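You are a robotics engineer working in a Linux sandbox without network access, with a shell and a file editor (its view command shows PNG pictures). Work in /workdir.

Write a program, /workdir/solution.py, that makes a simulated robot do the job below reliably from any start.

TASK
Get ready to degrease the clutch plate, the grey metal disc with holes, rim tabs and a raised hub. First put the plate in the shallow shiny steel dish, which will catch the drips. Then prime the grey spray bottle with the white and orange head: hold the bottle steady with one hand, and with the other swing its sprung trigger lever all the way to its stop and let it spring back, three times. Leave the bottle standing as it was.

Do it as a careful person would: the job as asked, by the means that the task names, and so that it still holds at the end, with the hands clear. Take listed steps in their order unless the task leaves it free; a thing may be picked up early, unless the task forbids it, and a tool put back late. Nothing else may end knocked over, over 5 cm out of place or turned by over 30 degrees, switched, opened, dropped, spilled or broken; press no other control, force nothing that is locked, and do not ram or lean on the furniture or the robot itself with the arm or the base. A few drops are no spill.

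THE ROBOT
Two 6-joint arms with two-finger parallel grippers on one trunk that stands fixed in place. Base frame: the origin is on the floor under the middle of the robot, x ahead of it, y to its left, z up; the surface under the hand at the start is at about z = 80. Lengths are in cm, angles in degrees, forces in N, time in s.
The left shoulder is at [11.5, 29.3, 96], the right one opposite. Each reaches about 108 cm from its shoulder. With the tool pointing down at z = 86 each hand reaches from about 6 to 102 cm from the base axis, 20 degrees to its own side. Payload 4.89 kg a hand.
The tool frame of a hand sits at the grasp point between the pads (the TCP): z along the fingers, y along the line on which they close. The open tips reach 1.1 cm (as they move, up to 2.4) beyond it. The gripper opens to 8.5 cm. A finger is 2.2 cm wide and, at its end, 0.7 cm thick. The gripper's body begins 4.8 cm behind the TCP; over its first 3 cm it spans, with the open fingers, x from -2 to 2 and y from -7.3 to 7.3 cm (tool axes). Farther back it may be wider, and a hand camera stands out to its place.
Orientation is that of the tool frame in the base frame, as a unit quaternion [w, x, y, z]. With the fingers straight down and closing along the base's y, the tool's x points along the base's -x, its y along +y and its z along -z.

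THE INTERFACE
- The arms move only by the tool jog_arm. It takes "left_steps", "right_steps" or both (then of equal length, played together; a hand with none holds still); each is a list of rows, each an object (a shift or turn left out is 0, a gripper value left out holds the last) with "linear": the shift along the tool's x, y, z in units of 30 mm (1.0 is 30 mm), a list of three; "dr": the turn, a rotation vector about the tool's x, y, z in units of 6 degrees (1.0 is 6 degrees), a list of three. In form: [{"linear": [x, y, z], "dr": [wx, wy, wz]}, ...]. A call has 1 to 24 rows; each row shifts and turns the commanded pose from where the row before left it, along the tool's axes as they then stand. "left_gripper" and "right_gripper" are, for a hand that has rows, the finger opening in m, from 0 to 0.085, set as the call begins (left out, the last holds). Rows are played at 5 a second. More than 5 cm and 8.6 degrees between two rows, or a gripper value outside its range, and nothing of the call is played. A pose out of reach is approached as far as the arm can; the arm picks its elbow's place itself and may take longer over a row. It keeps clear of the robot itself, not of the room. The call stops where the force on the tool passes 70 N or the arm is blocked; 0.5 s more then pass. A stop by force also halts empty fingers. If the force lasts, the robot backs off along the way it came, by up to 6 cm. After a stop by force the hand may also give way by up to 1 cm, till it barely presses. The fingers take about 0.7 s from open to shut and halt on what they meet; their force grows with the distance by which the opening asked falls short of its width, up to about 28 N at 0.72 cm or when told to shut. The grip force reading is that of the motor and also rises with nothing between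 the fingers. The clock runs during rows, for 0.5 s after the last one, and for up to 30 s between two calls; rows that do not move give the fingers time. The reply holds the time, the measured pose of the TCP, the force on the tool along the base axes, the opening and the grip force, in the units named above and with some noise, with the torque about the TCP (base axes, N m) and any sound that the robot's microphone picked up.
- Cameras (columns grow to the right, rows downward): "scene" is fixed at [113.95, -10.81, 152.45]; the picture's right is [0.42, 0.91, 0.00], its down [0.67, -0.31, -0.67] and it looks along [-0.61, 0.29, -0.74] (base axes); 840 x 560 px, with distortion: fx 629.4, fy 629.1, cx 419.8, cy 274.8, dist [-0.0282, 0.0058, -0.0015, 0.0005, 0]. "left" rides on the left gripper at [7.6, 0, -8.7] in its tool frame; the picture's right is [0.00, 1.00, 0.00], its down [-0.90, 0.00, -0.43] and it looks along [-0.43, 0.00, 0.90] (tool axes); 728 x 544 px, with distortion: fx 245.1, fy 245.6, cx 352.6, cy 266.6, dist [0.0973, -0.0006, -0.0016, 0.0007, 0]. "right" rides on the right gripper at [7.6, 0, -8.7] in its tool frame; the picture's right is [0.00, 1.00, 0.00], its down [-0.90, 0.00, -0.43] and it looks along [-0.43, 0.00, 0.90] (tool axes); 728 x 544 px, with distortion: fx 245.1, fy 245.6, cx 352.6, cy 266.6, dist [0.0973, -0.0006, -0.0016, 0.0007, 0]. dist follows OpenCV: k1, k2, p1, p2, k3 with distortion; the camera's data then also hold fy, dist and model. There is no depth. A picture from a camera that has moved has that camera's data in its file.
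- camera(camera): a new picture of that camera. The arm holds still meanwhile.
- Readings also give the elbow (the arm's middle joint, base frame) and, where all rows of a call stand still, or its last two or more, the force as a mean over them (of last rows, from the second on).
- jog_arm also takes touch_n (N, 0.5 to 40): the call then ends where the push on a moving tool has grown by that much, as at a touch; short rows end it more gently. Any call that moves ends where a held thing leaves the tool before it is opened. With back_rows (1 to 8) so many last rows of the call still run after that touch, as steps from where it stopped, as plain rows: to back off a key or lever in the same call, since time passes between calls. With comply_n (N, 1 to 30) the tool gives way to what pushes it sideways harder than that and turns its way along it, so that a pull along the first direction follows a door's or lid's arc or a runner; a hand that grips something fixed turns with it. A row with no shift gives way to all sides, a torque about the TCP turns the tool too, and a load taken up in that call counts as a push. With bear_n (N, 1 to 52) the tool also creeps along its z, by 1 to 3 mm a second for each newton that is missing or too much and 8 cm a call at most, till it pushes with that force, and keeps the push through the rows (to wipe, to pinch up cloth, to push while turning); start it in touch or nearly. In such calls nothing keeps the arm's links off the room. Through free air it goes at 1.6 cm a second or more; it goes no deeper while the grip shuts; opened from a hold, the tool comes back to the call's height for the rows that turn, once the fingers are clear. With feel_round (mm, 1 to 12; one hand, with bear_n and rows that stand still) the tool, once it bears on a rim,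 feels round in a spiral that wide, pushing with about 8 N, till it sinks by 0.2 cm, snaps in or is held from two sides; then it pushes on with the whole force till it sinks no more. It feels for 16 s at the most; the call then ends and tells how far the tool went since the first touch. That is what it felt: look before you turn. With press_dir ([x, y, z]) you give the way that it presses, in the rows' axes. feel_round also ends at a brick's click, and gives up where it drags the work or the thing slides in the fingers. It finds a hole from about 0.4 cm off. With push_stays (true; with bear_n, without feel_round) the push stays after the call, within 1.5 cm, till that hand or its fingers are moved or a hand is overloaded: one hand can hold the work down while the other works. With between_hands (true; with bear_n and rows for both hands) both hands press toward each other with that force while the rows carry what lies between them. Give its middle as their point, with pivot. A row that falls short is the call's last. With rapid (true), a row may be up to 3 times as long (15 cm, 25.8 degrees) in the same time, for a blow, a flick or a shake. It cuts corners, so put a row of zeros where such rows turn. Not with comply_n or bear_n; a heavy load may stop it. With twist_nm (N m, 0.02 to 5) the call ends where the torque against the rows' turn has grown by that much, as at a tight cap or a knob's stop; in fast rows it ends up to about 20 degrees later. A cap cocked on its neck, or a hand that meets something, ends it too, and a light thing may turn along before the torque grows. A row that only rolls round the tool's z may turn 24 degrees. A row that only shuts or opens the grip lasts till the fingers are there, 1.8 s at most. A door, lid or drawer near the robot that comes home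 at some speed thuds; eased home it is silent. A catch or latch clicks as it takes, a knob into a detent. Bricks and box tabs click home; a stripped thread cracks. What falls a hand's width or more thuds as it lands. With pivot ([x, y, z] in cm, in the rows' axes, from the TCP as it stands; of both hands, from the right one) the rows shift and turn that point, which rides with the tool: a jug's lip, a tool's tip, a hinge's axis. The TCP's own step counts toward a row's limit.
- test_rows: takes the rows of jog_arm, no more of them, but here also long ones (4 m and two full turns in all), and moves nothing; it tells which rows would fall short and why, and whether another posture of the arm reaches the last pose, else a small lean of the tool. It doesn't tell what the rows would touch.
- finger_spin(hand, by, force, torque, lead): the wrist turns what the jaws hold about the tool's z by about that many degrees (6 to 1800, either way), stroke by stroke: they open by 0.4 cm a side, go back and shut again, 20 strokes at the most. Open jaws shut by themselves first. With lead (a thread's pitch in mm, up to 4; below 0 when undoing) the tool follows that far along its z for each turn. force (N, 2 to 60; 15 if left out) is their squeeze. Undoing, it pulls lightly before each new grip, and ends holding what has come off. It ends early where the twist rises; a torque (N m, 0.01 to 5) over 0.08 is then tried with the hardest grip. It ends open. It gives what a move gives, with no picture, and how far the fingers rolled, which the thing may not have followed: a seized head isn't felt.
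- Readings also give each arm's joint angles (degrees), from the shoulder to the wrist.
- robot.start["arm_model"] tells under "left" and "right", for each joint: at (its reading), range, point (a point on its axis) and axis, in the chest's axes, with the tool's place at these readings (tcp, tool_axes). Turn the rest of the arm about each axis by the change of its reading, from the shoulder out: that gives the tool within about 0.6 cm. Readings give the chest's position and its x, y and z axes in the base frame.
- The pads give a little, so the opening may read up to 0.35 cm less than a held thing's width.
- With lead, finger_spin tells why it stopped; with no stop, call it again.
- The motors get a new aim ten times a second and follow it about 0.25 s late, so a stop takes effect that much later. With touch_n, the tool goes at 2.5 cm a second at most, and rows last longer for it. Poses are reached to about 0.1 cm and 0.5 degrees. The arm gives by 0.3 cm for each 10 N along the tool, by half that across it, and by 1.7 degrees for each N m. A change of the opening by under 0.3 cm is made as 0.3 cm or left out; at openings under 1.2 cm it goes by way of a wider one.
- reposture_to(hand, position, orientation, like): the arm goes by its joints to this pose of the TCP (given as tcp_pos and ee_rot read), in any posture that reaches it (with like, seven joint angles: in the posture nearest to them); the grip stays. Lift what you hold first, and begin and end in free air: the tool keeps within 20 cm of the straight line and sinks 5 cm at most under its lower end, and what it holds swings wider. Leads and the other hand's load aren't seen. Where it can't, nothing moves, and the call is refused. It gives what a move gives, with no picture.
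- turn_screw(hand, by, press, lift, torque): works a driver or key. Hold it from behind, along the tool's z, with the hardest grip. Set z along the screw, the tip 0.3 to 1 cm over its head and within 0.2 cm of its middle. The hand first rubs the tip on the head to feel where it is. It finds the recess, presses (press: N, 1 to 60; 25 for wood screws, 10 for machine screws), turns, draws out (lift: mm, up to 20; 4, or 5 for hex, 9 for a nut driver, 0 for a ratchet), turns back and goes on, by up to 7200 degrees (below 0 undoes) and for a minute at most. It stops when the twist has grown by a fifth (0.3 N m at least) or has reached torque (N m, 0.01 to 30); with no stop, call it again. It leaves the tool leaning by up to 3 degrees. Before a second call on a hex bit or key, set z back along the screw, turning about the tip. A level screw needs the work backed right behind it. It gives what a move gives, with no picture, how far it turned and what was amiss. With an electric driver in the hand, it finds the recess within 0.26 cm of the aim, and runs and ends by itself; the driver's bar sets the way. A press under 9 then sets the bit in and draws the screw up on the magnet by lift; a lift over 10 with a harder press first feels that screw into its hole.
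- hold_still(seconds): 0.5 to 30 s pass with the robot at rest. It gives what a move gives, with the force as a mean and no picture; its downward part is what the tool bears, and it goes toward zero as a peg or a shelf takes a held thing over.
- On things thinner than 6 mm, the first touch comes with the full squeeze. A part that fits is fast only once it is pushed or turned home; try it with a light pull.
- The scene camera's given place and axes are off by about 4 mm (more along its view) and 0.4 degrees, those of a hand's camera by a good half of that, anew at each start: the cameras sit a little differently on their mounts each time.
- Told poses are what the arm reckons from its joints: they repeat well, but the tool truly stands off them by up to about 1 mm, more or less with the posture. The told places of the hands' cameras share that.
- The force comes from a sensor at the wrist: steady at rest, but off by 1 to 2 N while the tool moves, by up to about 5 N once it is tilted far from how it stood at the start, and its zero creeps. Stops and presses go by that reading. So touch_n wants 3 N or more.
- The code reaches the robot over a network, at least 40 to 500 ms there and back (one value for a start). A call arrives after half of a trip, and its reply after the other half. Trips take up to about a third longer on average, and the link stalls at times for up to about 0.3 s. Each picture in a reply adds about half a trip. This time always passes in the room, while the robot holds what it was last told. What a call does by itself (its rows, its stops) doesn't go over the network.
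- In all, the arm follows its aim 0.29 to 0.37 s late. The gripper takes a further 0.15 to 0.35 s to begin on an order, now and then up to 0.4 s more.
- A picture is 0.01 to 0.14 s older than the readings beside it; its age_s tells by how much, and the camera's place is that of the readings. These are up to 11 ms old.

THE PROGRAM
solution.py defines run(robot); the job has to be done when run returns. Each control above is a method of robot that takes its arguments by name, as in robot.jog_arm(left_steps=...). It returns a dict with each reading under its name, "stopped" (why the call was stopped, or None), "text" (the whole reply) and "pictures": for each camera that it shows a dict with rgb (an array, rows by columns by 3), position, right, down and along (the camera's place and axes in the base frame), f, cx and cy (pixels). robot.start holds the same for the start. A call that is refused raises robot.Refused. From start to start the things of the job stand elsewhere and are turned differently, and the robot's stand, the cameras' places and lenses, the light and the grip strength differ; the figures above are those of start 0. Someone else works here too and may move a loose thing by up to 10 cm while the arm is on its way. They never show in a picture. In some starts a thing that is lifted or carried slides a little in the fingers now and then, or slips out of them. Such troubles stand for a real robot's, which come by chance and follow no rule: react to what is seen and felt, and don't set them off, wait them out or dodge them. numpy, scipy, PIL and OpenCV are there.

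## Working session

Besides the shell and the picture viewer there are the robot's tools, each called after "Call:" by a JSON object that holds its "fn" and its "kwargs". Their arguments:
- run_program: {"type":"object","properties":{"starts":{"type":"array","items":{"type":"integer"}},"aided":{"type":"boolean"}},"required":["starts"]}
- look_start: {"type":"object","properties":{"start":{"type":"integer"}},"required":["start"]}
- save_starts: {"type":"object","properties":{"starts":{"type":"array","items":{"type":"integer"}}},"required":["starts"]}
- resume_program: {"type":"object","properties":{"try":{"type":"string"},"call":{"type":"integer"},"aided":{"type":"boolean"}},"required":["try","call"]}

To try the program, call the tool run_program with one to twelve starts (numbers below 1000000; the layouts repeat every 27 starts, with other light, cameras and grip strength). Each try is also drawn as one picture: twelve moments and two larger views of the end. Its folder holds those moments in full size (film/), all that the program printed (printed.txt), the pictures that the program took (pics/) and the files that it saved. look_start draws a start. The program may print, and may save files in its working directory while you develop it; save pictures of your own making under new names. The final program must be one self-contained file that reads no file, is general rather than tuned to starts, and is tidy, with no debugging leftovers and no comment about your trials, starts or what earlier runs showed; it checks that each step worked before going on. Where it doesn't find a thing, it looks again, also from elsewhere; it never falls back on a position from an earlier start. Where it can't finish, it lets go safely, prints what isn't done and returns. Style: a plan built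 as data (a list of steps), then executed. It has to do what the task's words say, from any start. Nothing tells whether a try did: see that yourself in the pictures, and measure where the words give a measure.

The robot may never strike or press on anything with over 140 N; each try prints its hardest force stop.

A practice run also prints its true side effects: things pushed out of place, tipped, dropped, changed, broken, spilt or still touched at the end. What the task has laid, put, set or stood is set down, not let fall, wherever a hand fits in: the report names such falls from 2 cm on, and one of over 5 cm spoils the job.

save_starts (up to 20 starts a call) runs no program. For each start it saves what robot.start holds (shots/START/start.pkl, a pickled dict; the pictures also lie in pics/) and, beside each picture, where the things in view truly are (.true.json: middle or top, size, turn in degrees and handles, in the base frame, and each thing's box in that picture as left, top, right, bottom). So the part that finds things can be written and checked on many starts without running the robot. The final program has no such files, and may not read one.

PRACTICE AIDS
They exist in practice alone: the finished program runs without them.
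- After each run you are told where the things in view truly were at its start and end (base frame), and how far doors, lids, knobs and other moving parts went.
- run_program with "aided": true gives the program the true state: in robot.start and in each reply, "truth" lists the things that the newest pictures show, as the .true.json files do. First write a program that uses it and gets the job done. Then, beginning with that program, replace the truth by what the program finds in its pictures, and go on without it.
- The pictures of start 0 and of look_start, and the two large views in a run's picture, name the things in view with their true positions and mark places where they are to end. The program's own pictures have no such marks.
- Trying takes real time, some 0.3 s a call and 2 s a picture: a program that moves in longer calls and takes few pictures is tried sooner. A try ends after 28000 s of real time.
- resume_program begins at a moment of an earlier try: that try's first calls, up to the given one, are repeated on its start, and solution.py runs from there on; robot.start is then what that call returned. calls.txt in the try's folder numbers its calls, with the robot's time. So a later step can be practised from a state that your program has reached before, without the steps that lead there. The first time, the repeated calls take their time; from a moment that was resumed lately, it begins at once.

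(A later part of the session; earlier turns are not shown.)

```bash
cd /workdir; cat dev/p2_arm.py dev/p3_grips.py
```

```text
# ---------------------------------------------------------------- arm model
# The sizes are those of the left arm; the right one is its mirror image.

MIRROR = np.diag([1.0, -1.0, 1.0])
SHOULDER = np.array([6.0, 42.0, 96.0])
UPPER_ARM, FOREARM, WRIST_OFFSET, WRIST_LINK, TOOL_LENGTH = 42.5, 39.2, 13.4, 10.0, 24.2
TOOL_AT_ZERO = np.column_stack([-X, -Z, -Y])
USABLE_JOINTS = np.array([[-160, 160], [-85, 105], [20, 156], [-58, 265], [16, 160], [-168, 168]])
POST, POST_RADIUS = np.array([-5.0, 0.0]), 3.0
GRIPPER_BALLS = np.array([[0, 0, -7, 3.0], [7.8, 0, -9.8, 2.6], [-4.2, 0, -10, 2.3],
                          [0, 4.8, -6, 2.3], [0, -4.8, -6, 2.3]])
FINGER_BALLS = np.array([[0, 3.8, -1, 2.0], [0, -3.8, -1, 2.0], [0, 0, 0.5, 2.0]])
BOTTLE_BALLS = np.array([[0, 0, 3, 4.6], [0, 0, 8, 4.4], [0, 0, 13, 3.0],
                         [-1.5, 0, 20, 3.0], [3, 0, 20.5, 3.0], [3, 0, 17, 2.4]])

Arm = namedtuple("Arm", "joints tool upper fore wrist gripper fingers")


def sided(hand, pose):
    return pose if hand == "left" else Pose(MIRROR @ pose.pos, MIRROR @ pose.rot @ MIRROR)


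def other(hand):
    return HANDS[1 - HANDS.index(hand)]


def placed(balls, pose):
    return np.column_stack([pose.at(balls[:, :3]), balls[:, 3]])


def gap(first, second):
    """The least clearance between two sets of balls (x, y, z, radius)."""
    apart = np.linalg.norm(first[:, None, :3] - second[None, :, :3], axis=2)
    return (apart - first[:, None, 3] - second[None, :, 3]).min()


def lowest(balls):
    return (balls[:, 2] - balls[:, 3]).min()


def joints_for(hand, pose):
    """The six joint angles that reach the pose with elbow and wrist as at the start, or None."""
    pos, rot = sided(hand, pose)
    wrist = pos - TOOL_LENGTH * rot[:, 2] - SHOULDER
    if np.hypot(*wrist[:2]) <= WRIST_OFFSET:
        return None
    out = np.sqrt(wrist[:2] @ wrist[:2] - WRIST_OFFSET ** 2)
    swing = bearing(wrist) + bearing((out, WRIST_OFFSET))
    rot = turn(Z, -swing) @ rot
    bend = np.degrees(np.arccos(np.clip(-rot[1, 2], -1, 1)))
    pitch = bearing((-rot[2, 2], -rot[0, 2]))
    out, up = np.array([out, wrist[2]]) - WRIST_LINK * heading(-pitch)[:2]
    cosine = (out ** 2 + up ** 2 - UPPER_ARM ** 2 - FOREARM ** 2) / (2 * UPPER_ARM * FOREARM)
    if abs(cosine) > 1:
        return None
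    elbow = np.degrees(np.arccos(cosine))
    lift = bearing((up, out)) - bearing(UPPER_ARM * X + FOREARM * heading(elbow))
    rest = (turn(Y, pitch) @ turn(X, bend)).T @ rot @ TOOL_AT_ZERO.T
    return np.array([-swing, lift, elbow, lift + elbow - pitch, bend, bearing(rest[0, [0, 2]])])


def arm_at(hand, joints):
    """The arm at these joint angles, its parts as sets of balls."""
    def rods(*parts):
        balls = np.vstack([np.column_stack([np.linspace(a, b, n), np.full(n, r)]) for a, b, r, n in parts])
        return balls if hand == "left" else balls * [1, -1, 1, 1]

    base = turn(Z, -joints[0])
    side = base[:, 1]
    elbow = SHOULDER + UPPER_ARM * (base @ turn(Y, joints[1]))[:, 2]
    first = elbow + FOREARM * (base @ turn(Y, joints[1] + joints[2]))[:, 2]
    pitched = base @ turn(Y, joints[1] + joints[2] - joints[3])
    second = first - WRIST_OFFSET * side
    third = second + WRIST_LINK * pitched[:, 0]
    rot = pitched @ turn(X, joints[4]) @ turn(Y, joints[5]) @ TOOL_AT_ZERO
    tool = sided(hand, Pose(third + TOOL_LENGTH * rot[:, 2], rot))
    return Arm(joints, tool,
               rods((SHOULDER - 14 * Z, SHOULDER, 7.0, 3), (SHOULDER, SHOULDER - 15 * side, 6.5, 4),
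                    (SHOULDER - 13.8 * side, elbow - 13.8 * side, 5.5, 10), (elbow - 15 * side, elbow, 6.2, 4)),
               rods((elbow - 0.7 * side, first - 0.7 * side, 4.5, 11)),
               rods((first + 2 * side, second, 4.5, 5), (second - 2 * pitched[:, 0], third, 4.5, 4)),
               np.vstack([rods((third - 2 * rot[:, 2], third + 13.7 * rot[:, 2], 4.5, 5)),
                          placed(GRIPPER_BALLS, tool)]),
               placed(FINGER_BALLS, tool))


def body(arm):
    return np.vstack([arm.upper, arm.fore, arm.wrist, arm.gripper])


def usable(arm):
    """Whether the arm is off its limits and clear of itself, the post and the bench's clutter."""
    balls = body(arm)
    low = balls[balls[:, 2] - balls[:, 3] < BENCH_Z + 35]
    return bool(np.all((arm.joints > USABLE_JOINTS[:, 0]) & (arm.joints < USABLE_JOINTS[:, 1]))
                and min(lowest(arm.wrist), lowest(arm.gripper)) > BENCH_Z + 5
                and (np.linalg.norm(balls[:, :2] - POST, axis=1) - balls[:, 3]).min() > POST_RADIUS + 3
                and not np.any((low[:, 0] + low[:, 3] > 93) & (low[:, 1] < -15))
                and gap(np.vstack([arm.wrist, arm.gripper, arm.fingers]), arm.upper) > 2
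                and gap(np.vstack([arm.gripper, arm.fingers]), arm.fore) > 1)


def reach(hand, poses):
    """The arm at each of the poses, or None if one is not usable or the wrist would have to flip."""
    arms = []
    for pose in poses:
        joints = joints_for(hand, pose)
        if joints is None or (arms and np.abs(joints - arms[-1].joints).max() > 90):
            return None
        arms.append(arm_at(hand, joints))
        if not usable(arms[-1]):
            return None
    return arms


def strain(arms):
    """A cost for coming near a straight elbow, a straight wrist or a joint's limit."""
    joints = np.array([arm.joints for arm in arms])
    room = np.minimum(joints - USABLE_JOINTS[:, 0], USABLE_JOINTS[:, 1] - joints).min(0)
    return float(np.maximum(12 - room, 0).sum())


def line(start, goal, step=4.0, step_turn=7.0):
    """The poses after start on the straight way to goal."""
    twist = turn_between(start.rot, goal.rot)
    count = max(np.linalg.norm(goal.pos - start.pos) / step, np.linalg.norm(twist) / step_turn, 1)
    count = int(np.ceil(count - 1e-6))
    return [Pose(start.pos + (goal.pos - start.pos) * part, start.rot @ turn(twist, part))
            for part in np.arange(1, count + 1) / count]


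def sweep(hand, start, goal):
    """The poses after start on the way by the joints to goal, or None."""
    ends = [joints_for(hand, pose) for pose in (start, goal)]
    if any(end is None for end in ends):
        return None
    marks = [arm_at(hand, joints).tool for joints in np.linspace(*ends, 21)]
    rows = max(max(np.linalg.norm(b.pos - a.pos) / 4.0, np.linalg.norm(turn_between(a.rot, b.rot)) / 7.0)
               for a, b in zip(marks, marks[1:]))
    return [arm_at(hand, joints).tool for joints in np.linspace(*ends, int(20 * rows) + 2)[1:]]


def route(hand, start, goal, other_arm, bottle):
    """Legs of poses from start to goal that keep clear of the other arm and the bottle, or None.

    While the bottle's place is not known, the hand stays above its height.
    """
    def raised(pose, height):
        return pose.shifted(max(height - pose.pos[2], 0) * Z)

    def free(arm):
        moving = np.vstack([arm.fore, arm.wrist, arm.gripper, arm.fingers])
        off_bottle = lowest(moving) - BENCH_Z - 23 if bottle is None else gap(moving, placed(BOTTLE_BALLS, bottle))
        return (off_bottle > 2 and lowest(arm.fingers) > BENCH_Z + 4
                and gap(np.vstack([arm.upper, moving]), np.vstack([body(other_arm), other_arm.fingers])) > 2.5)

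    for vias, height in product(([], [lookout(hand, 0)], [lookout(hand, 1)]), BENCH_Z + np.array([26, 18, 34, 42, 0])):
        stops = [raised(start, height), *vias, raised(goal, height)]
        legs = [line(start, stops[0]), *(sweep(hand, a, b) for a, b in zip(stops, stops[1:])), line(stops[-1], goal)]
        arms = all(legs) and reach(hand, [pose for leg in legs for pose in leg])
        if arms and all(free(arm) for arm in arms):
            return legs
    return None


LOOKOUTS = [((48, 36, 122), -55, 50), ((66, 28, 120), -75, 60), ((40, 20, 118), -40, 45), ((72, 24, 118), -115, 55)]


def lookout(hand, number):
    """A pose high over the hand's own side from which its camera overlooks the bench."""
    place, azimuth, dip = LOOKOUTS[number]
    return sided(hand, Pose(np.array(place, float), aimed(azimuth, dip)))


# ---------------------------------------------------------------- driving the robot

class Rig:
    """The robot with its newest readings."""

    def __init__(self, robot):
        self.robot = robot
        self.readings = dict(robot.start)

    def call(self, control, **arguments):
        try:
            reply = getattr(self.robot, control)(**arguments)
        except self.robot.Refused as refusal:
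            raise Setback(f"{control} was refused: {refusal}") from refusal
        self.readings.update(reply)
        return reply

    def pose(self, hand):
        w, x, y, z = self.readings[f"{hand}_ee_rot"]
        return Pose(np.array(self.readings[f"{hand}_tcp_pos"], float), Rotation.from_quat([x, y, z, w]).as_matrix())

    def arm(self, hand):
        return arm_at(hand, np.delete(self.readings[f"{hand}_joint angles"], 2))

    def width(self, hand):
        return self.readings[f"{hand}_gripper_width"]

    def force(self, hand):
        """The force on the hand, as a mean at rest."""
        return np.array(self.call("hold_still", seconds=0.5)[f"{hand}_ft_force"], float)

    def look(self, camera):
        return View(self.call("camera", camera=camera)["pictures"][camera], fixed=camera == "scene")

    def follow(self, hand, poses, **options):
        """Play the poses as rows; gives the reason if the robot stopped on the way."""
        rows = [{"linear": (a.local(b.pos) / 3).tolist(), "dr": (turn_between(a.rot, b.rot) / 6).tolist()}
                for a, b in zip([self.pose(hand), *poses], poses)]
        for first in range(0, len(rows), 24):
            stopped = self.call("jog_arm", **{f"{hand}_steps": rows[first:first + 24]}, **options)["stopped"]
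            if stopped:
                return stopped
        return None

    def slide(self, hand, goal, step=3.0, **options):
        return self.follow(hand, line(self.pose(hand), goal, step), **options)

    def nudge(self, hand, by, step=1.0, **options):
        return self.slide(hand, self.pose(hand).shifted(by), step, **options)

    def arrive(self, hand, goal, step=3.0, **options):
        """Go straight to goal, or raise a setback."""
        for _ in range(3):
            stopped = self.slide(hand, goal, step, **options)
            if stopped:
                raise Setback(f"the {hand} hand was {stopped}")
            now = self.pose(hand)
            if np.linalg.norm(now.pos - goal.pos) < 0.25 and np.linalg.norm(turn_between(now.rot, goal.rot)) < 1.5:
                return
        raise Setback(f"the {hand} hand falls short of its aim")

    def travel(self, hand, goal, bottle):
        legs = route(hand, self.pose(hand), goal, self.arm(other(hand)), bottle)
        if legs is None:
            raise Setback(f"there is no free way for the {hand} hand")
        for leg in legs:
            now = self.pose(hand)
            if np.linalg.norm(now.pos - leg[-1].pos) > 0.3 or np.linalg.norm(turn_between(now.rot, leg[-1].rot)) > 1.5:
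                stopped = self.follow(hand, leg[:-1] + leg[-1:])
                if stopped:
                    raise Setback(f"the {hand} hand was {stopped}")
                if np.linalg.norm(self.pose(hand).pos - leg[-1].pos) > 0.5:
                    self.arrive(hand, leg[-1])

    def set_fingers(self, hand, opening):
        """Open or shut the fingers and wait for them; gives the width they came to."""
        self.call("jog_arm", **{f"{hand}_steps": [{"linear": [0, 0, 0]}] * 3, f"{hand}_gripper": opening / 100})
        return self.width(hand)


# ---------------------------------------------------------------- choosing grips

STANDOFF = 9.0
CARRY_HEIGHT = 4.9
SEAT_HEIGHT = 1.9
TRIGGER_FACE = np.array([4.6, 0.0, 16.4])
TRIGGER_TRAVEL = 1.45

Grip = namedtuple("Grip", "hand tool opening widths", defaults=(0.0, None))


def tool_on(point, rot, contact):
    """The tool's pose with these axes that brings a point of the tool to the given point."""
    return Pose(np.asarray(point, float) - rot @ contact, rot)


def compose(frame, pose):
    return Pose(frame.at(pose.pos), frame.rot @ pose.rot)


def relative(frame, pose):
    return Pose(frame.local(pose.pos), frame.rot.T @ pose.rot)


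def bottle_room(arms, bottle):
    return min(gap(np.vstack([body(arm), arm.fingers]), placed(BOTTLE_BALLS, bottle)) for arm in arms)


def choose_plate_grip(plate, dish, bottle):
    """The most upright grip on the hub that also reaches the dish, well clear of the bottle."""
    lean = np.cross(Z, plate.rot[:, 2])
    options = []
    for hand, dip, azimuth in product(HANDS, (90, 80, 100, 70, 110, 60, 50), range(0, 360, 15)):
        tilt = abs(dip - 90)
        hub = (1.7 + 0.5 * np.sin(np.radians(tilt))) * Z
        level = tool_on(hub, aimed(azimuth, dip), 1.5 * Z)
        tool = compose(Pose(plate.pos, turn(lean, np.degrees(1))), level)
        lifted, over, seated = (level.shifted([*place[:2], BENCH_Z + height]) for place, height in
                                ((plate.pos, CARRY_HEIGHT), (dish.pos, CARRY_HEIGHT), (dish.pos, SEAT_HEIGHT)))
        arms = reach(hand, [tool.backed(STANDOFF), tool, lifted, *line(lifted, over, 8), seated, seated.backed(STANDOFF)])
        if arms and bottle_room(arms, bottle) > 1.5:
            cost = tilt + strain(arms) + 3 * max(12 - bottle_room(arms, bottle), 0) + abs(arms[0].joints[5]) / 30
            options.append((cost, Grip(hand, tool, 7.0, (2.2, 3.6))))
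    if not options:
        raise Setback("no hand reaches both the plate and the dish")
    return min(options, key=lambda option: option[0])[1]


def holding_grips(hand):
    """(cost, grip) in the bottle's frame: round the neck from behind, else on the head's flanks."""
    for azimuth in range(-50, 51, 10):
        yield abs(azimuth) / 2, Grip(hand, tool_on(14.4 * Z, aimed(azimuth, 18), 0.8 * Z), 6.0, (2.5, 4.0))
    for dip, roll in product((90, 70, 50, 35), (180, 0)):
        tool = tool_on([-0.8, 0, 20.9], aimed(0, dip) @ turn(Z, roll), 1.2 * Z)
        yield 50 + (90 - dip) / 10, Grip(hand, tool, 6.0, (2.0, 2.8))


def pressing_grips(hand):
    """(cost, grip) in the bottle's frame: the shut fingertips' upper edge on the trigger's face."""
    for azimuth, dip in product(range(-50, 51, 10), (25, 15, 35)):
        edge = np.array([1.1, -0.45 * np.clip(azimuth / 30, -1, 1), 2.4])
        yield abs(azimuth) * 0.8 + abs(dip - 25) / 4, Grip(hand, tool_on(TRIGGER_FACE, aimed(180 + azimuth, dip), edge))


def choose_priming_grips(bottle):
    """The best (holding grip, pressing grip) in the bottle's frame for which both arms have a way."""
    def reachable(grips, push):
        for cost, grip in grips:
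            tool = compose(bottle, grip.tool)
            arms = reach(grip.hand, [tool.backed(STANDOFF), tool.backed(STANDOFF / 2), tool.shifted(-push * bottle.rot[:, 0])])
            if arms:
                yield cost + strain(arms), grip, arms

    pairs = [(hold[0] + press[0], hold[1:], press[1:]) for hand in HANDS
             for hold, press in product(reachable(holding_grips(hand), 0), reachable(pressing_grips(other(hand)), 2))]
    for _, (hold, hold_arms), (press, press_arms) in sorted(pairs, key=lambda pair: pair[0]):
        parked = reach(hold.hand, [lookout(hold.hand, 0)])[0]
        if (min(gap(body(a), body(b)) for a, b in product(hold_arms, press_arms)) > 2.5
                and route(press.hand, lookout(press.hand, 0), press_arms[0].tool, parked, bottle)
                and route(hold.hand, parked.tool, hold_arms[0].tool, press_arms[0], bottle)):
            return hold, press
    raise Setback("the two hands cannot both reach the bottle")
```

```bash
cd /workdir; cat dev/t_plan.py dev/t_vis.py dev/viz.py; cat dev/lib0.py; cat tab.py
```

```text
import os,json,pickle,time,sys
exec(open('p0_head.py').read()+open('p1_vision.py').read()+open('p2_arm.py').read()+open('p3_grips.py').read())
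np.set_printoptions(precision=0,suppress=True,linewidth=170)
def desc(g):
    z=g.tool.rot[:,2]; return '%s az%+4.0f dip%3.0f'%(g.hand[0],bearing(z),np.degrees(np.arcsin(min(1,-z[2]))))
if __name__=='__main__':
  for k in range(4): a=reach('left',[lookout('left',k)]); print(a and a[0].joints, a and gap(body(a[0]),body(reach('right',[lookout('right',k)])[0])))
  for s in range(27):
    T={}
    for c in ['scene','left','right']:
        for t in json.load(open(f'../shots/{s}/pics/000_{c}.true.json'))['things']: T.setdefault(t['name'],t)
    b=T['degreaser spray']; B=Pose(np.array(b['centre'][:2]+[80])-0.95*heading(b['yaw']+180),turn(Z,b['yaw']+180))
    P,D=(Pose(np.array(T[n]['centre'][:2]+[80]),np.eye(3)) for n in('clutch plate','bolt dish'))
    t0=time.time(); g=choose_plate_grip(P,D,B); t1=time.time()
    ok=route(g.hand,lookout(g.hand,0),g.tool.backed(STANDOFF),reach(other(g.hand),[lookout(other(g.hand),0)])[0],B) is not None
    try:
        h,p=choose_priming_grips(B); o=desc(h)+' q5 %3.0f '%joints_for(h.hand,compose(B,h.tool))[4]+desc(p._replace(tool=Pose(p.tool.pos,turn(Z,180)@p.tool.rot)))+' q5 %3.0f'%joints_for(p.hand,compose(B,p.tool))[4]
    except Setback as e: o=str(e)
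    print(s,desc(g),'cam%+4.0f'%bearing(g.tool.rot[:,0]),ok,'|',B.pos[:2],(b['yaw']+360)%360-180,o,'%.1f %.1f'%(t1-t0,time.time()-t1))
import os,json,pickle,time,sys
exec(open('p0_head.py').read()+open('p1_vision.py').read())
np.set_printoptions(precision=2,suppress=True,linewidth=170)
def wrap(a): return (a+180)%360-180
S=sorted(map(int,os.listdir('../shots')))
for s in S[int(sys.argv[1])::2]:
    d=pickle.load(open(f'../shots/{s}/start.pkl','rb'))
    T={}
    for c in ['scene','left','right']:
        for t in json.load(open(f'../shots/{s}/pics/000_{c}.true.json'))['things']: T.setdefault(t['name'],t)
    V=[View(d['pictures'][c],c=='scene') for c in('scene','left','right')]
    out=f'{s:3d} '; t0=time.time()
    for M,n in((PLATE,'clutch plate'),(DISH,'bolt dish')):
        for v in V[:2]:
            sc,p=M.find(v); out+='%.2f/%-5.1f'%(sc,flat_distance(p.pos,np.array(T[n]['centre'])))
        out+='| '
    t1=time.time()
    b=T['degreaser spray']; B=np.array(b['centre'])-0.95*heading(b['yaw']+180)
    for vs in (V[:1],V):
        r=find_bottle(vs,[STANDING]+LYING)
        out+=' q%.2f d%.1f y%+d %s'%(r[0],flat_distance(r[1].pos,B),wrap(bearing(r[1].rot[:,0])-b['yaw']-180),'LY' if r[1].rot[2,2]<.5 else '') if r else ' none'
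    print(out,'%.0f %.0f'%(t1-t0,time.time()-t1),flush=True)
import pickle, numpy as np, cv2, json
from PIL import Image
def project(pic,P):
    d=np.asarray(P,float)-pic['position']
    z=d@pic['along']; x=d@pic['right']/z; y=d@pic['down']/z
    k1,k2,p1,p2,k3=pic['dist']; r2=x*x+y*y; s=1+r2*(k1+r2*(k2+r2*k3))
    return np.stack([pic['f']*(x*s+2*p1*x*y+p2*(r2+2*x*x))+pic['cx'],pic['fy']*(y*s+p1*(r2+2*y*y)+2*p2*x*y)+pic['cy']],-1)
def rect(pic,o,u,v,ur,vr,res,grid=True):
    a=np.arange(ur[0],ur[1],res); b=np.arange(vr[1],vr[0],-res)
    P=np.asarray(o,float)+a[None,:,None]*np.asarray(u,float)+b[:,None,None]*np.asarray(v,float)
    uv=project(pic,P).astype(np.float32)
    im=cv2.remap(pic['rgb'],uv[...,0],uv[...,1],cv2.INTER_CUBIC)
    if grid:
        for k in range(int(np.ceil(ur[0])),int(ur[1])+1):
            for l in range(int(np.ceil(vr[0])),int(vr[1])+1):
                c=(int((k-ur[0])/res),int((vr[1]-l)/res))
                cv2.circle(im,c,2 if (k%5==0 and l%5==0) else 1,(0,255,0) if (k%5 and l%5) else (0,255,255),-1)
    return im
def L(p): return pickle.load(open(p,'rb'))
import pickle
import numpy as np
from scipy.spatial.transform import Rotation as Rot

def unit(v):
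    v=np.asarray(v,float); return v/np.linalg.norm(v)
def rot(axis,deg): return Rot.from_rotvec(unit(axis)*np.radians(deg)).as_matrix()
def qR(q): return Rot.from_quat([q[1],q[2],q[3],q[0]]).as_matrix()
def Rq(R):
    x,y,z,w=Rot.from_matrix(R).as_quat(); return [float(w),float(x),float(y),float(z)]
def frame(z,xhint):
    z=unit(z); x=unit(np.asarray(xhint,float)-z*np.dot(xhint,z)); return np.column_stack([x,np.cross(z,x),z])
DOWN=np.diag([-1.,1,-1])
CAM=np.array([7.6,0,-8.7])
def heading(d): return np.array([np.cos(np.radians(d)),np.sin(np.radians(d)),0])
class Rig:
    def __init__(s,robot):
        s.r=robot; s.last=robot.start; s.n=0
    def pose(s,h): return np.array(s.last[h+'_tcp_pos']),qR(s.last[h+'_ee_rot'])
    def keep(s,r):
        s.last={**s.last,**r}; return r
    def rows(s,h,p,R,step=4.0,turn=8.0,n=None):
        p0,R0=s.pose(h); p=np.asarray(p,float)
        rv=Rot.from_matrix(R0.T@R).as_rotvec()
        if n is None: n=max(1,int(np.ceil(max(np.linalg.norm(p-p0)/step,np.degrees(np.linalg.norm(rv))/turn))))
        out=[]
        for i in range(n):
            Ri=R0@Rot.from_rotvec(rv*i/n).as_matrix()
            out.append({'linear':(Ri.T@(p-p0)/n/3).tolist(),'dr':(np.degrees(rv)/n/6).tolist()})
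        return out
    def go(s,h,p,R=None,grip=None,step=4.0,**kw):
        if R is None: R=s.pose(h)[1]
        rows=s.rows(h,p,R,step)
        for i in range(0,len(rows),24):
            a={h+'_steps':rows[i:i+24]}
            if grip is not None: a[h+'_gripper']=grip/100
            r=s.keep(s.r.jog_arm(**a,**kw))
            if r['stopped']: print('stopped',r['stopped']); break
        return r
    def grip(s,h,w,n=5):
        return s.keep(s.r.jog_arm(**{h+'_steps':[{'linear':[0,0,0]}]*n,h+'_gripper':w/100}))
    def shot(s,c,name=None):
        r=s.r.camera(camera=c)
        if name: pickle.dump({'pic':r['pictures'][c],'truth':r.get('truth'),'read':{k:v for k,v in s.last.items() if k not in('pictures','text')}},open(name+'.pkl','wb'))
        return r
    def show(s,h,tag=''):
        l=s.last
        print(tag,h,'t',l['time_s'],l[h+'_tcp_pos'],'F',l[h+'_ft_force'],'T',l[h+'_ft_torque'],'w',l[h+'_gripper_width'],'g',l[h+'_grasp_force'],'q',l[h+'_joint angles'])
def truth(robot): return {t['name']:t for t in robot.start['truth']}
def aim(az,dip):
    z=heading(az)*np.cos(np.radians(dip))+[0,0,-np.sin(np.radians(dip))]
    x=heading(az)*np.sin(np.radians(dip))+[0,0,np.cos(np.radians(dip))]
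    return frame(z,x)
def tr(r,n):
    for t in r.get('truth',[]):
        if t['name']==n: return t
    return {}
import pickle, json, sys, os, numpy as np
for s in sorted(map(int,os.listdir('shots'))):
    d=pickle.load(open(f'shots/{s}/start.pkl','rb'))
    T={}
    for c in ['scene','left','right']:
        for t in json.load(open(f'shots/{s}/pics/000_{c}.true.json'))['things']:
            T.setdefault(t['name'],t)
    print(s,'L',d['left_tcp_pos'],'R',d['right_tcp_pos'],'cam',d['pictures']['scene']['position'],d['pictures']['scene']['f'], d['chest position'])
    for n in ['clutch plate','bolt dish','degreaser spray','degreaser spray trigger']:
        t=T.get(n)
        print('    ',n,{k:v for k,v in t.items() if k not in('name','box','tilt','moves','now')} if t else None)
    print('    ',[n for n in T if n not in ['clutch plate','bolt dish','degreaser spray','degreaser spray trigger']])
```

View /workdir/start0/pics/000_scene.png

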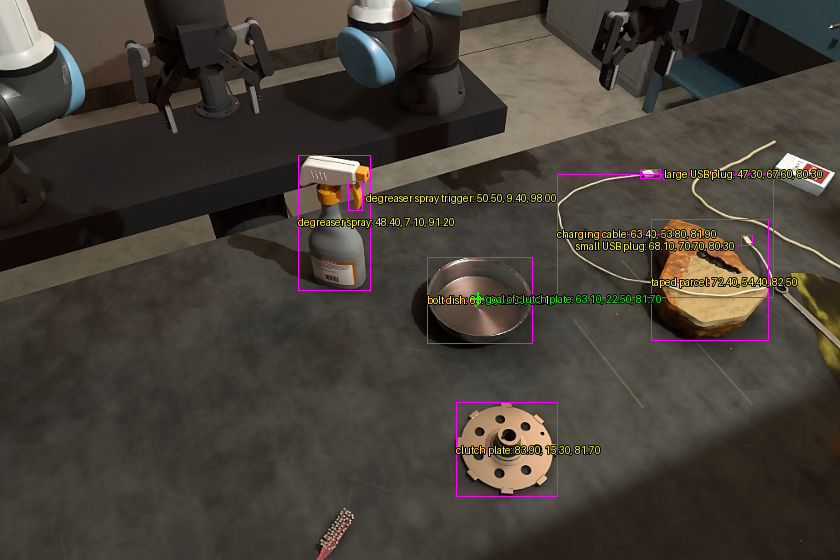

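```bash
cd /workdir/dev; python t_plan.py; cat e3.py e4.py; ls ../runs; ls ../runs/007*; cat ../runs/007*/printed.txt | cut -c1-250 | head -120
```

```text
[-35. -25. 106.  81.  50.  90.] 26.663713940131725
[-11.   8.  78.  88.  60.  94.] 41.58043483381617
[ -7. -41. 129. 122.  59. 143.] 33.500207078122365
[-6. 34. 42. 55. 61. 53.] 41.18710328316009
0 l az+165 dip 90 cam+165 True | [48.  6.] 47.0 r az +20 dip 18 q5  46 l az  -0 dip 25 q5  48 0.9 0.2
1 l az  -0 dip 70 cam+180 True | [ 47. -21.] 91.0 r az  +0 dip 18 q5  29 l az  -0 dip 25 q5  35 0.3 0.2
2 l az -15 dip 70 cam+165 True | [ 44. -10.] 128.0 r az  +0 dip 18 q5  42 l az -10 dip 35 q5  63 0.2 0.2
3 l az+165 dip 90 cam+165 True | [48. 13.] 149.0 r az  +0 dip 18 q5  38 l az -30 dip 35 q5  37 1.1 0.3
4 l az+150 dip 90 cam+150 True | [47. -2.] -48.0 l az -20 dip 18 q5  40 r az  -0 dip 25 q5  44 1.5 0.2
5 l az+180 dip 90 cam+180 True | [ 56. -21.] -11.0 l az  +0 dip 18 q5 130 r az -20 dip 35 q5  68 0.9 0.2
6 l az+150 dip 90 cam+150 True | [ 47. -27.] -143.0 l az  +0 dip 18 q5  27 r az +20 dip 25 q5  30 1.8 0.2
7 l az+165 dip 90 cam+165 True | [ 42. -13.] 150.0 r az  +0 dip 18 q5  58 l az +10 dip 35 q5 122 0.8 0.3
8 l az+150 dip 90 cam+150 True | [ 39. -17.] 115.0 r az  +0 dip 18 q5  42 l az -10 dip 35 q5  58 1.6 0.2
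9 l az+165 dip 90 cam+165 True | [ 38. -24.] 127.0 r az  +0 dip 18 q5  57 l az +20 dip 35 q5 114 1.1 0.3
10 l az+165 dip 90 cam+165 True | [53. 16.] -34.0 l az +50 dip 18 q5 137 r az -10 dip 25 q5  36 0.9 0.4
11 l az+180 dip 90 cam+180 True | [30. -7.] 131.0 r az  +0 dip 18 q5  39 l az +20 dip 35 q5 118 1.1 0.2
12 l az -75 dip 80 cam+105 True | [49. 11.] 68.0 r az +10 dip 18 q5  38 l az  -0 dip 25 q5  40 0.5 0.2
13 l az  -0 dip 80 cam+180 True | [ 51. -24.] 149.0 r az  +0 dip 18 q5  67 l az +10 dip 35 q5 119 0.5 0.2
14 l az -15 dip 80 cam+165 True | [43. -8.] -17.0 l az +10 dip 18 q5 138 r az  -0 dip 25 q5  66 0.5 0.6
15 l az+180 dip 90 cam+180 True | [ 52. -26.] 140.0 r az  +0 dip 18 q5  63 l az +20 dip 35 q5 120 0.6 0.4
16 l az+165 dip 90 cam+165 True | [ 48. -16.] 138.0 r az  +0 dip 18 q5  53 l az +20 dip 35 q5 115 1.3 0.3
17 l az-165 dip 80 cam-165 True | [48. -2.] -41.0 l az -30 dip 18 q5  36 r az  -0 dip 25 q5  48 1.3 0.2
18 l az -15 dip 80 cam+165 True | [ 44. -17.] -13.0 l az  +0 dip 18 q5 135 r az  -0 dip 25 q5  74 0.4 0.3
19 l az+150 dip 90 cam+150 True | [41. -6.] 155.0 r az  +0 dip 18 q5  55 l az  -0 dip 35 q5 113 1.7 0.2
20 l az+165 dip 90 cam+165 True | [ 56. -35.] -19.0 l az  +0 dip 50 q5 112 r az -50 dip 15 q5  51 0.8 0.3
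21 l az+180 dip 90 cam+180 True | [47. -6.] 123.0 r az  +0 dip 18 q5  35 l az  -0 dip 35 q5  62 0.9 0.2
22 l az -15 dip 70 cam+165 True | [ 45. -21.] 136.0 r az  +0 dip 18 q5  57 l az +20 dip 35 q5 118 0.3 0.3
23 r az +90 dip 70 cam -90 True | [53.  3.] 122.0 r az  +0 dip 18 q5  28 l az  -0 dip 35 q5  49 1.2 0.2
24 l az+180 dip 90 cam+180 True | [ 45. -24.] 129.0 r az  +0 dip 18 q5  56 l az -20 dip 35 q5  64 0.9 0.2
25 l az+180 dip 90 cam+180 True | [ 37. -23.] 108.0 r az  +0 dip 18 q5  46 l az  -0 dip 35 q5  66 0.9 0.2
26 l az+180 dip 90 cam+180 True | [36.  3.] 58.0 r az -40 dip 18 q5 127 l az  -0 dip 25 q5  39 0.8 0.4
def aim(az,dip):
    z=heading(az)*np.cos(np.radians(dip))+[0,0,-np.sin(np.radians(dip))]
    return frame(z,[0,0,1])
def tr(r,n):
    for t in r.get('truth',[]):
        if t['name']==n: return t
    return {}
def run(robot):
    g=Rig(robot)
    P=np.array([83.9,15.3,80]); D=np.array([63.1,22.5,80]); f=heading(47); B=np.array([48.4,7.1,80])-0.95*f
    g.go('right',[47,-20,118]); g.go('left',[55,48,112])
    g.go('left',P+[0,0,12],DOWN,grip=6); g.go('left',P+[0,0,3.2],DOWN)
    g.grip('left',0); g.go('left',P+[0,0,9],DOWN); g.go('left',D+[0,0,9],DOWN); g.shot('left')
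    for yaw,off in((0,0),(11,0),(22,0),(33,0),(0,0.3),(0,0.6),(0,1.0)):
        R=rot([0,0,1],yaw)@DOWN
        D[:2]=tr(g.last,'bolt dish')['centre'][:2]
        g.go('left',D+[off,0,8],R)
        r=g.go('left',D+[off,0,3.5],R,touch_n=12,step=0.2); r=g.keep(robot.hold_still(seconds=0.5))
        print(yaw,off,r['left_tcp_pos'],r['left_ft_force'],r['left_ft_torque'],tr(r,'clutch plate')['foot_top_z'],tr(r,'clutch plate')['tilt'],tr(r,'bolt dish')['centre'],tr(r,'bolt dish')['tilt'])
        g.go('left',D+[off,0,8],R)
    D[:2]=tr(g.last,'bolt dish')['centre'][:2]
    g.go('left',D+[0,0,8],DOWN); g.go('left',D+[0,0,3.5],DOWN,touch_n=5,step=0.2)
    g.grip('left',6); g.go('left',D+[2,0,10],DOWN)
    g.go('left',[65,35,115],DOWN)
    R=aim(47+40,15); N=B+[0,0,14.7]
    g.go('right',N-12*R[:,2]+[0,-5,12],frame([0,1,-1],[-1,0,0]))
    g.go('right',N-12*R[:,2],R)
    g.go('right',N-1.5*R[:,2],R,grip=6); g.show('right','at')
    g.grip('right',0); g.show('right','shut'); r=g.shot('right','hold1'); print(tr(r,'degreaser spray'))
    Rp=aim(47+180+10,25); T=B+f*4.75+[0,0,16.3]
    g.go('left',T-14*Rp[:,2]+[0,0,12],frame([-0.5,-1,-1],[-1,0,0]),grip=0)
    g.go('left',T-14*Rp[:,2],Rp)
    g.go('left',T-2.4*Rp[:,2]+f*1.0,Rp); g.shot('left','press1')
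    r=g.keep(robot.hold_still(seconds=0.5)); F0=np.array(r['left_ft_force']); G0=np.array(r['right_ft_force'])
    for k in range(18):
        g.go('left',T-2.4*Rp[:,2]+f*(0.6-0.2*k),Rp)
        r=g.keep(robot.hold_still(seconds=0.5)); F=np.array(r['left_ft_force'])-F0
        print(round((g.pose('left')[0]+2.4*Rp[:,2]-B)@f,2),round((g.pose('right')[0]-B)@f,2),F.round(1),round(F@f,1),tr(r,'degreaser spray trigger').get('now'),tr(r,'degreaser spray').get('centre'),tr(r,'degreaser spray').get('yaw'),tr(r,'degreaser spray').get('tilt'))
        if F@f>22: break
    g.shot('right','hold2'); g.shot('scene','scene2')
    g.go('left',T-8*Rp[:,2],Rp)
    g.grip('right',7); g.go('right',N-12*R[:,2],R)
def bot(r):
    t=tr(r,'degreaser spray'); g=tr(r,'degreaser spray trigger'); f=heading(t['yaw']+180)
    return np.array(t['centre'][:2]+[80])-0.95*f,f,t['yaw']+180
def stroke(g,robot,T,Rp,f,B):
    g.go('left',T-2.4*Rp[:,2]+f*1.0,Rp)
    r=g.keep(robot.hold_still(seconds=0.5)); F0=np.array(r['left_ft_force']); G0=np.array(r['right_ft_force'])
    for k in range(12):
        g.go('left',T-2.4*Rp[:,2]+f*(0.6-0.3*k),Rp)
        r=g.keep(robot.hold_still(seconds=0.5)); F=np.array(r['left_ft_force'])-F0
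        print(round((g.pose('left')[0]+2.4*Rp[:,2]-B)@f,2),round((g.pose('right')[0]-B)@f,2),F.round(1),round(F@f,1),tr(r,'degreaser spray trigger').get('now'),tr(r,'degreaser spray').get('centre'),tr(r,'degreaser spray').get('yaw'),tr(r,'degreaser spray').get('tilt'))
        if F@f>17: break
    g.go('left',T-14*Rp[:,2],Rp)
def run(robot):
    g=Rig(robot)
    D=np.array([63.1,22.5,80])
    g.go('right',[47,-20,118]); g.go('left',[55,48,112])
    for k in range(3):
        P=np.array(tr(g.last,'clutch plate')['centre'][:2]+[80])
        g.go('left',P+[0,0,12],DOWN,grip=6); g.go('left',P+[0,0,3.2],DOWN)
        g.grip('left',0); r=g.go('left',P+[0,0,9],DOWN)
        if not r['stopped']: break
    g.go('left',D+[0,0,9],DOWN); g.shot('left')
    for yaw,off in((0,0),(11,0),(22,0),(33,0),(0,0.3),(0,0.6),(0,1.0)):
        R=rot([0,0,1],yaw)@DOWN
        D[:2]=tr(g.last,'bolt dish')['centre'][:2]
        g.go('left',D+[off,0,8],R)
        r=g.go('left',D+[off,0,3.5],R,touch_n=14,step=0.2); r=g.keep(robot.hold_still(seconds=0.5))
        print(yaw,off,r['left_tcp_pos'],r['left_ft_force'],r['left_ft_torque'],tr(r,'clutch plate')['foot_top_z'],tr(r,'clutch plate')['tilt'],tr(r,'bolt dish')['centre'],tr(r,'bolt dish')['tilt'])
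        g.go('left',D+[off,0,8],R)
    D[:2]=tr(g.last,'bolt dish')['centre'][:2]
    g.go('left',D+[0,0,8],DOWN); g.go('left',D+[0,0,3.5],DOWN,touch_n=5,step=0.2)
    g.grip('left',6); g.go('left',D+[2,0,10],DOWN)
    g.go('left',[65,35,115],DOWN)
    B,f,yaw=bot(g.last)
    R=aim(47+40,18); N=B+[0,0,13.8]
    g.go('right',N-12*R[:,2]+[0,-5,12],frame([0,1,-1],[-1,0,0]))
    g.go('right',N-12*R[:,2],R)
    g.go('right',N-0.8*R[:,2],R,grip=7); g.show('right','at')
    g.grip('right',0); g.show('right','shut'); g.go('right',N-0.8*R[:,2]-[0,0,0.15],R); g.show('right','down'); r=g.shot('right','hold1'); print(tr(r,'degreaser spray'))
    Rp=aim(47+180+10,25); T=B+f*4.75+[0,0,15.3]
    g.go('left',T-14*Rp[:,2]+[0,0,12],frame([-0.5,-1,-1],[-1,0,0]),grip=0)
    g.go('left',T-14*Rp[:,2],Rp)
    stroke(g,robot,T,Rp,f,B)
    g.grip('right',7); g.go('right',N-12*R[:,2],R)
    print(tr(g.last,'degreaser spray'))
    B,f,yaw=bot(g.last); T=B+f*4.75+[0,0,15.3]
    g.go('right',N-12*R[:,2]+[0,-5,18],frame([0,1,-1],[-1,0,0]))
    R=aim(yaw+180,90); N=B-f*0.8+[0,0,22.0]
    g.go('right',N+[0,0,10],R); g.go('right',N,R); g.grip('right',0); g.show('right','shut'); g.go('right',N-[0,0,0.25],R); g.show('right','down'); g.shot('right','hold2')
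    stroke(g,robot,T,Rp,f,B)
    g.grip('right',7); g.go('right',N+[0,0,10],R)
004_start0
005_start0
006_start0
007_start0
calls.txt
film
film.png
hold1.pkl
hold2.pkl
pics
printed.txt
solution.py
stopped stopped in row 19 (left hand): the force on the tool changed by as much as was asked; the commanded pose now lies on the row's line, as far along as the tool got
0 0 [63.11, 22.48, 85.17] [-0.8, 0.5, -2.3] [-0.06, -0.1, 0.02] [81.8, 85.4] 1 [63.1, 22.5, 82.1] 0
stopped stopped in row 19 (left hand): the force on the tool changed by as much as was asked; the commanded pose now lies on the row's line, as far along as the tool got
11 0 [63.12, 22.5, 85.16] [-0.3, -0.4, -2.3] [0.08, -0.03, -0.01] [81.8, 85.5] 1 [63.1, 22.5, 82.1] 0
stopped stopped in row 19 (left hand): the force on the tool changed by as much as was asked; the commanded pose now lies on the row's line, as far along as the tool got
22 0 [63.11, 22.52, 85.15] [-0.5, -0.3, -2.8] [0.05, -0.07, -0.03] [81.8, 85.5] 1 [63.1, 22.5, 82.1] 0
stopped stopped in row 19 (left hand): the force on the tool changed by as much as was asked; the commanded pose now lies on the row's line, as far along as the tool got
33 0 [63.12, 22.51, 85.16] [-0.6, 0.3, -2.9] [-0.03, -0.05, 0.01] [81.8, 85.5] 1 [63.1, 22.5, 82.1] 0
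stopped stopped in row 17 (left hand): the force on the tool changed by as much as was asked; the commanded pose now lies on the row's line, as far along as the tool got
0 0.3 [63.4, 22.47, 85.4] [-0.9, 0.3, -2.7] [0.0, -0.09, -0.01] [81.4, 86.4] 7 [63.1, 22.5, 82.1] 0
stopped stopped in row 16 (left hand): the force on the tool changed by as much as was asked; the commanded pose now lies on the row's line, as far along as the tool got
0 0.6 [63.64, 22.51, 85.7] [-0.4, 0.2, -2.8] [0.01, 0.02, -0.03] [81.4, 87.0] 10 [63.1, 22.5, 82.1] 0
stopped stopped in row 14 (left hand): the force on the tool changed by as much as was asked; the commanded pose now lies on the row's line, as far along as the tool got
0 1.0 [64.12, 22.46, 86.17] [-0.3, -0.2, -2.4] [0.0, 0.0, -0.01] [81.4, 87.9] 15 [63.1, 22.5, 82.1] 0
stopped stopped in row 18 (left hand): the force on the tool changed by as much as was asked; the commanded pose now lies on the row's line, as far along as the tool got
at right t 94.9 [47.74, 5.67, 94.05] F [-1.4, -3.9, 1.8] T [-0.11, -0.03, -0.27] w 7.0 g 0.0 q [15.0, 34.2, 0.0, 124.4, 202.3, 25.5, 136.4]
shut right t 97.5 [47.76, 5.68, 94.05] F [-0.7, -3.1, 1.2] T [-0.11, 0.0, -0.26] w 3.6 g 27.4 q [15.0, 34.3, 0.0, 124.3, 202.7, 25.5, 136.7]
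down right t 98.7 [47.75, 5.64, 94.04] F [0.9, -1.6, 7.6] T [-0.1, -0.13, -0.29] w 3.6 g 27.6 q [14.8, 34.5, 0.0, 124.2, 202.2, 24.7, 136.0]
{'name': 'degreaser spray', 'centre': [48.3, 7.1, 91.2], 'size': [9.9, 5.2, 22.5], 'yaw': -132.0, 'tilt': 0, 'foot_top_z': [80.0, 102.5]}
5.35 -0.64 [-0.4 -0.9  0.3] -0.9 -0.0 [48.2, 7.1, 91.2] -132.0 0
5.05 -0.64 [-0.9 -0.4 -0.4] -0.9 -0.0 [48.2, 7.1, 91.2] -132.0 0
4.87 -0.69 [2.3 3.  0. ] 3.8 -0.0 [48.2, 7.0, 91.2] -132.0 0
4.5 -0.69 [3.9 2.5 0.8] 4.5 4.7 [48.2, 7.0, 91.3] -131.0 0
4.23 -0.77 [ 3.6  4.  -2.1] 5.4 7.7 [48.2, 7.0, 91.3] -131.0 0
3.87 -0.76 [ 6.   3.5 -3.7] 6.7 12.2 [48.1, 7.0, 91.3] -131.0 0
3.62 -0.79 [ 5.2  4.8 -3.3] 7.1 15.4 [48.1, 7.0, 91.3] -131.0 1
3.31 -0.82 [ 6.1  5.2 -0.5] 8.0 19.2 [48.1, 6.9, 91.3] -131.0 1
3.09 -0.91 [ 9.   8.3 -0.8] 12.2 20.0 [48.0, 6.9, 91.3] -130.0 1
2.83 -1.06 [12.3 12.4  0.5] 17.5 20.0 [47.9, 6.8, 91.4] -130.0 2
{'name': 'degreaser spray', 'centre': [48.3, 7.5, 91.2], 'size': [9.9, 5.2, 22.5], 'yaw': -129.0, 'tilt': 0, 'foot_top_z': [80.0, 102.5]}
shut right t 150.6 [47.21, 6.1, 101.98] F [-0.4, -0.4, 0.1] T [0.06, -0.04, 0.0] w 2.41 g 28.4 q [37.2, 19.2, 0.0, 85.5, 104.7, 90.1, -13.8]
down right t 151.8 [47.21, 6.1, 101.98] F [-0.8, -0.6, 4.6] T [-0.02, -0.02, 0.01] w 2.41 g 27.9 q [37.2, 19.2, 0.0, 85.5, 104.7, 90.1, -13.8]
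5.36 -0.82 [0.2 0.5 0. ] 0.5 -0.0 [48.3, 7.5, 91.2] -129.0 0
5.05 -0.82 [-0.1  1.1 -0.3] 0.8 -0.0 [48.3, 7.5, 91.2] -129.0 0
4.92 -0.87 [ 3.4  3.3 -1.6] 4.7 1.1 [48.3, 7.4, 91.2] -129.0 0
4.46 -0.94 [ 4.7  4.9 -0.7] 6.8 6.6 [48.3, 7.4, 91.2] -129.0 0
4.19 -0.98 [ 5.   5.6 -2.2] 7.5 9.6 [48.2, 7.4, 91.2] -129.0 0
3.89 -0.97 [ 4.3  6.6 -4.1] 7.8 14.7 [48.2, 7.3, 91.2] -129.0 0
3.56 -0.98 [ 5.2  7.5 -2.3] 9.1 19.3 [48.2, 7.3, 91.2] -129.0 0
3.39 -1.08 [ 7.6  8.5 -2.8] 11.4 20.0 [48.1, 7.2, 91.2] -129.0 0
3.19 -1.23 [11.7 14.9 -1.2] 18.9 20.0 [48.0, 7.1, 91.3] -129.0 1
```

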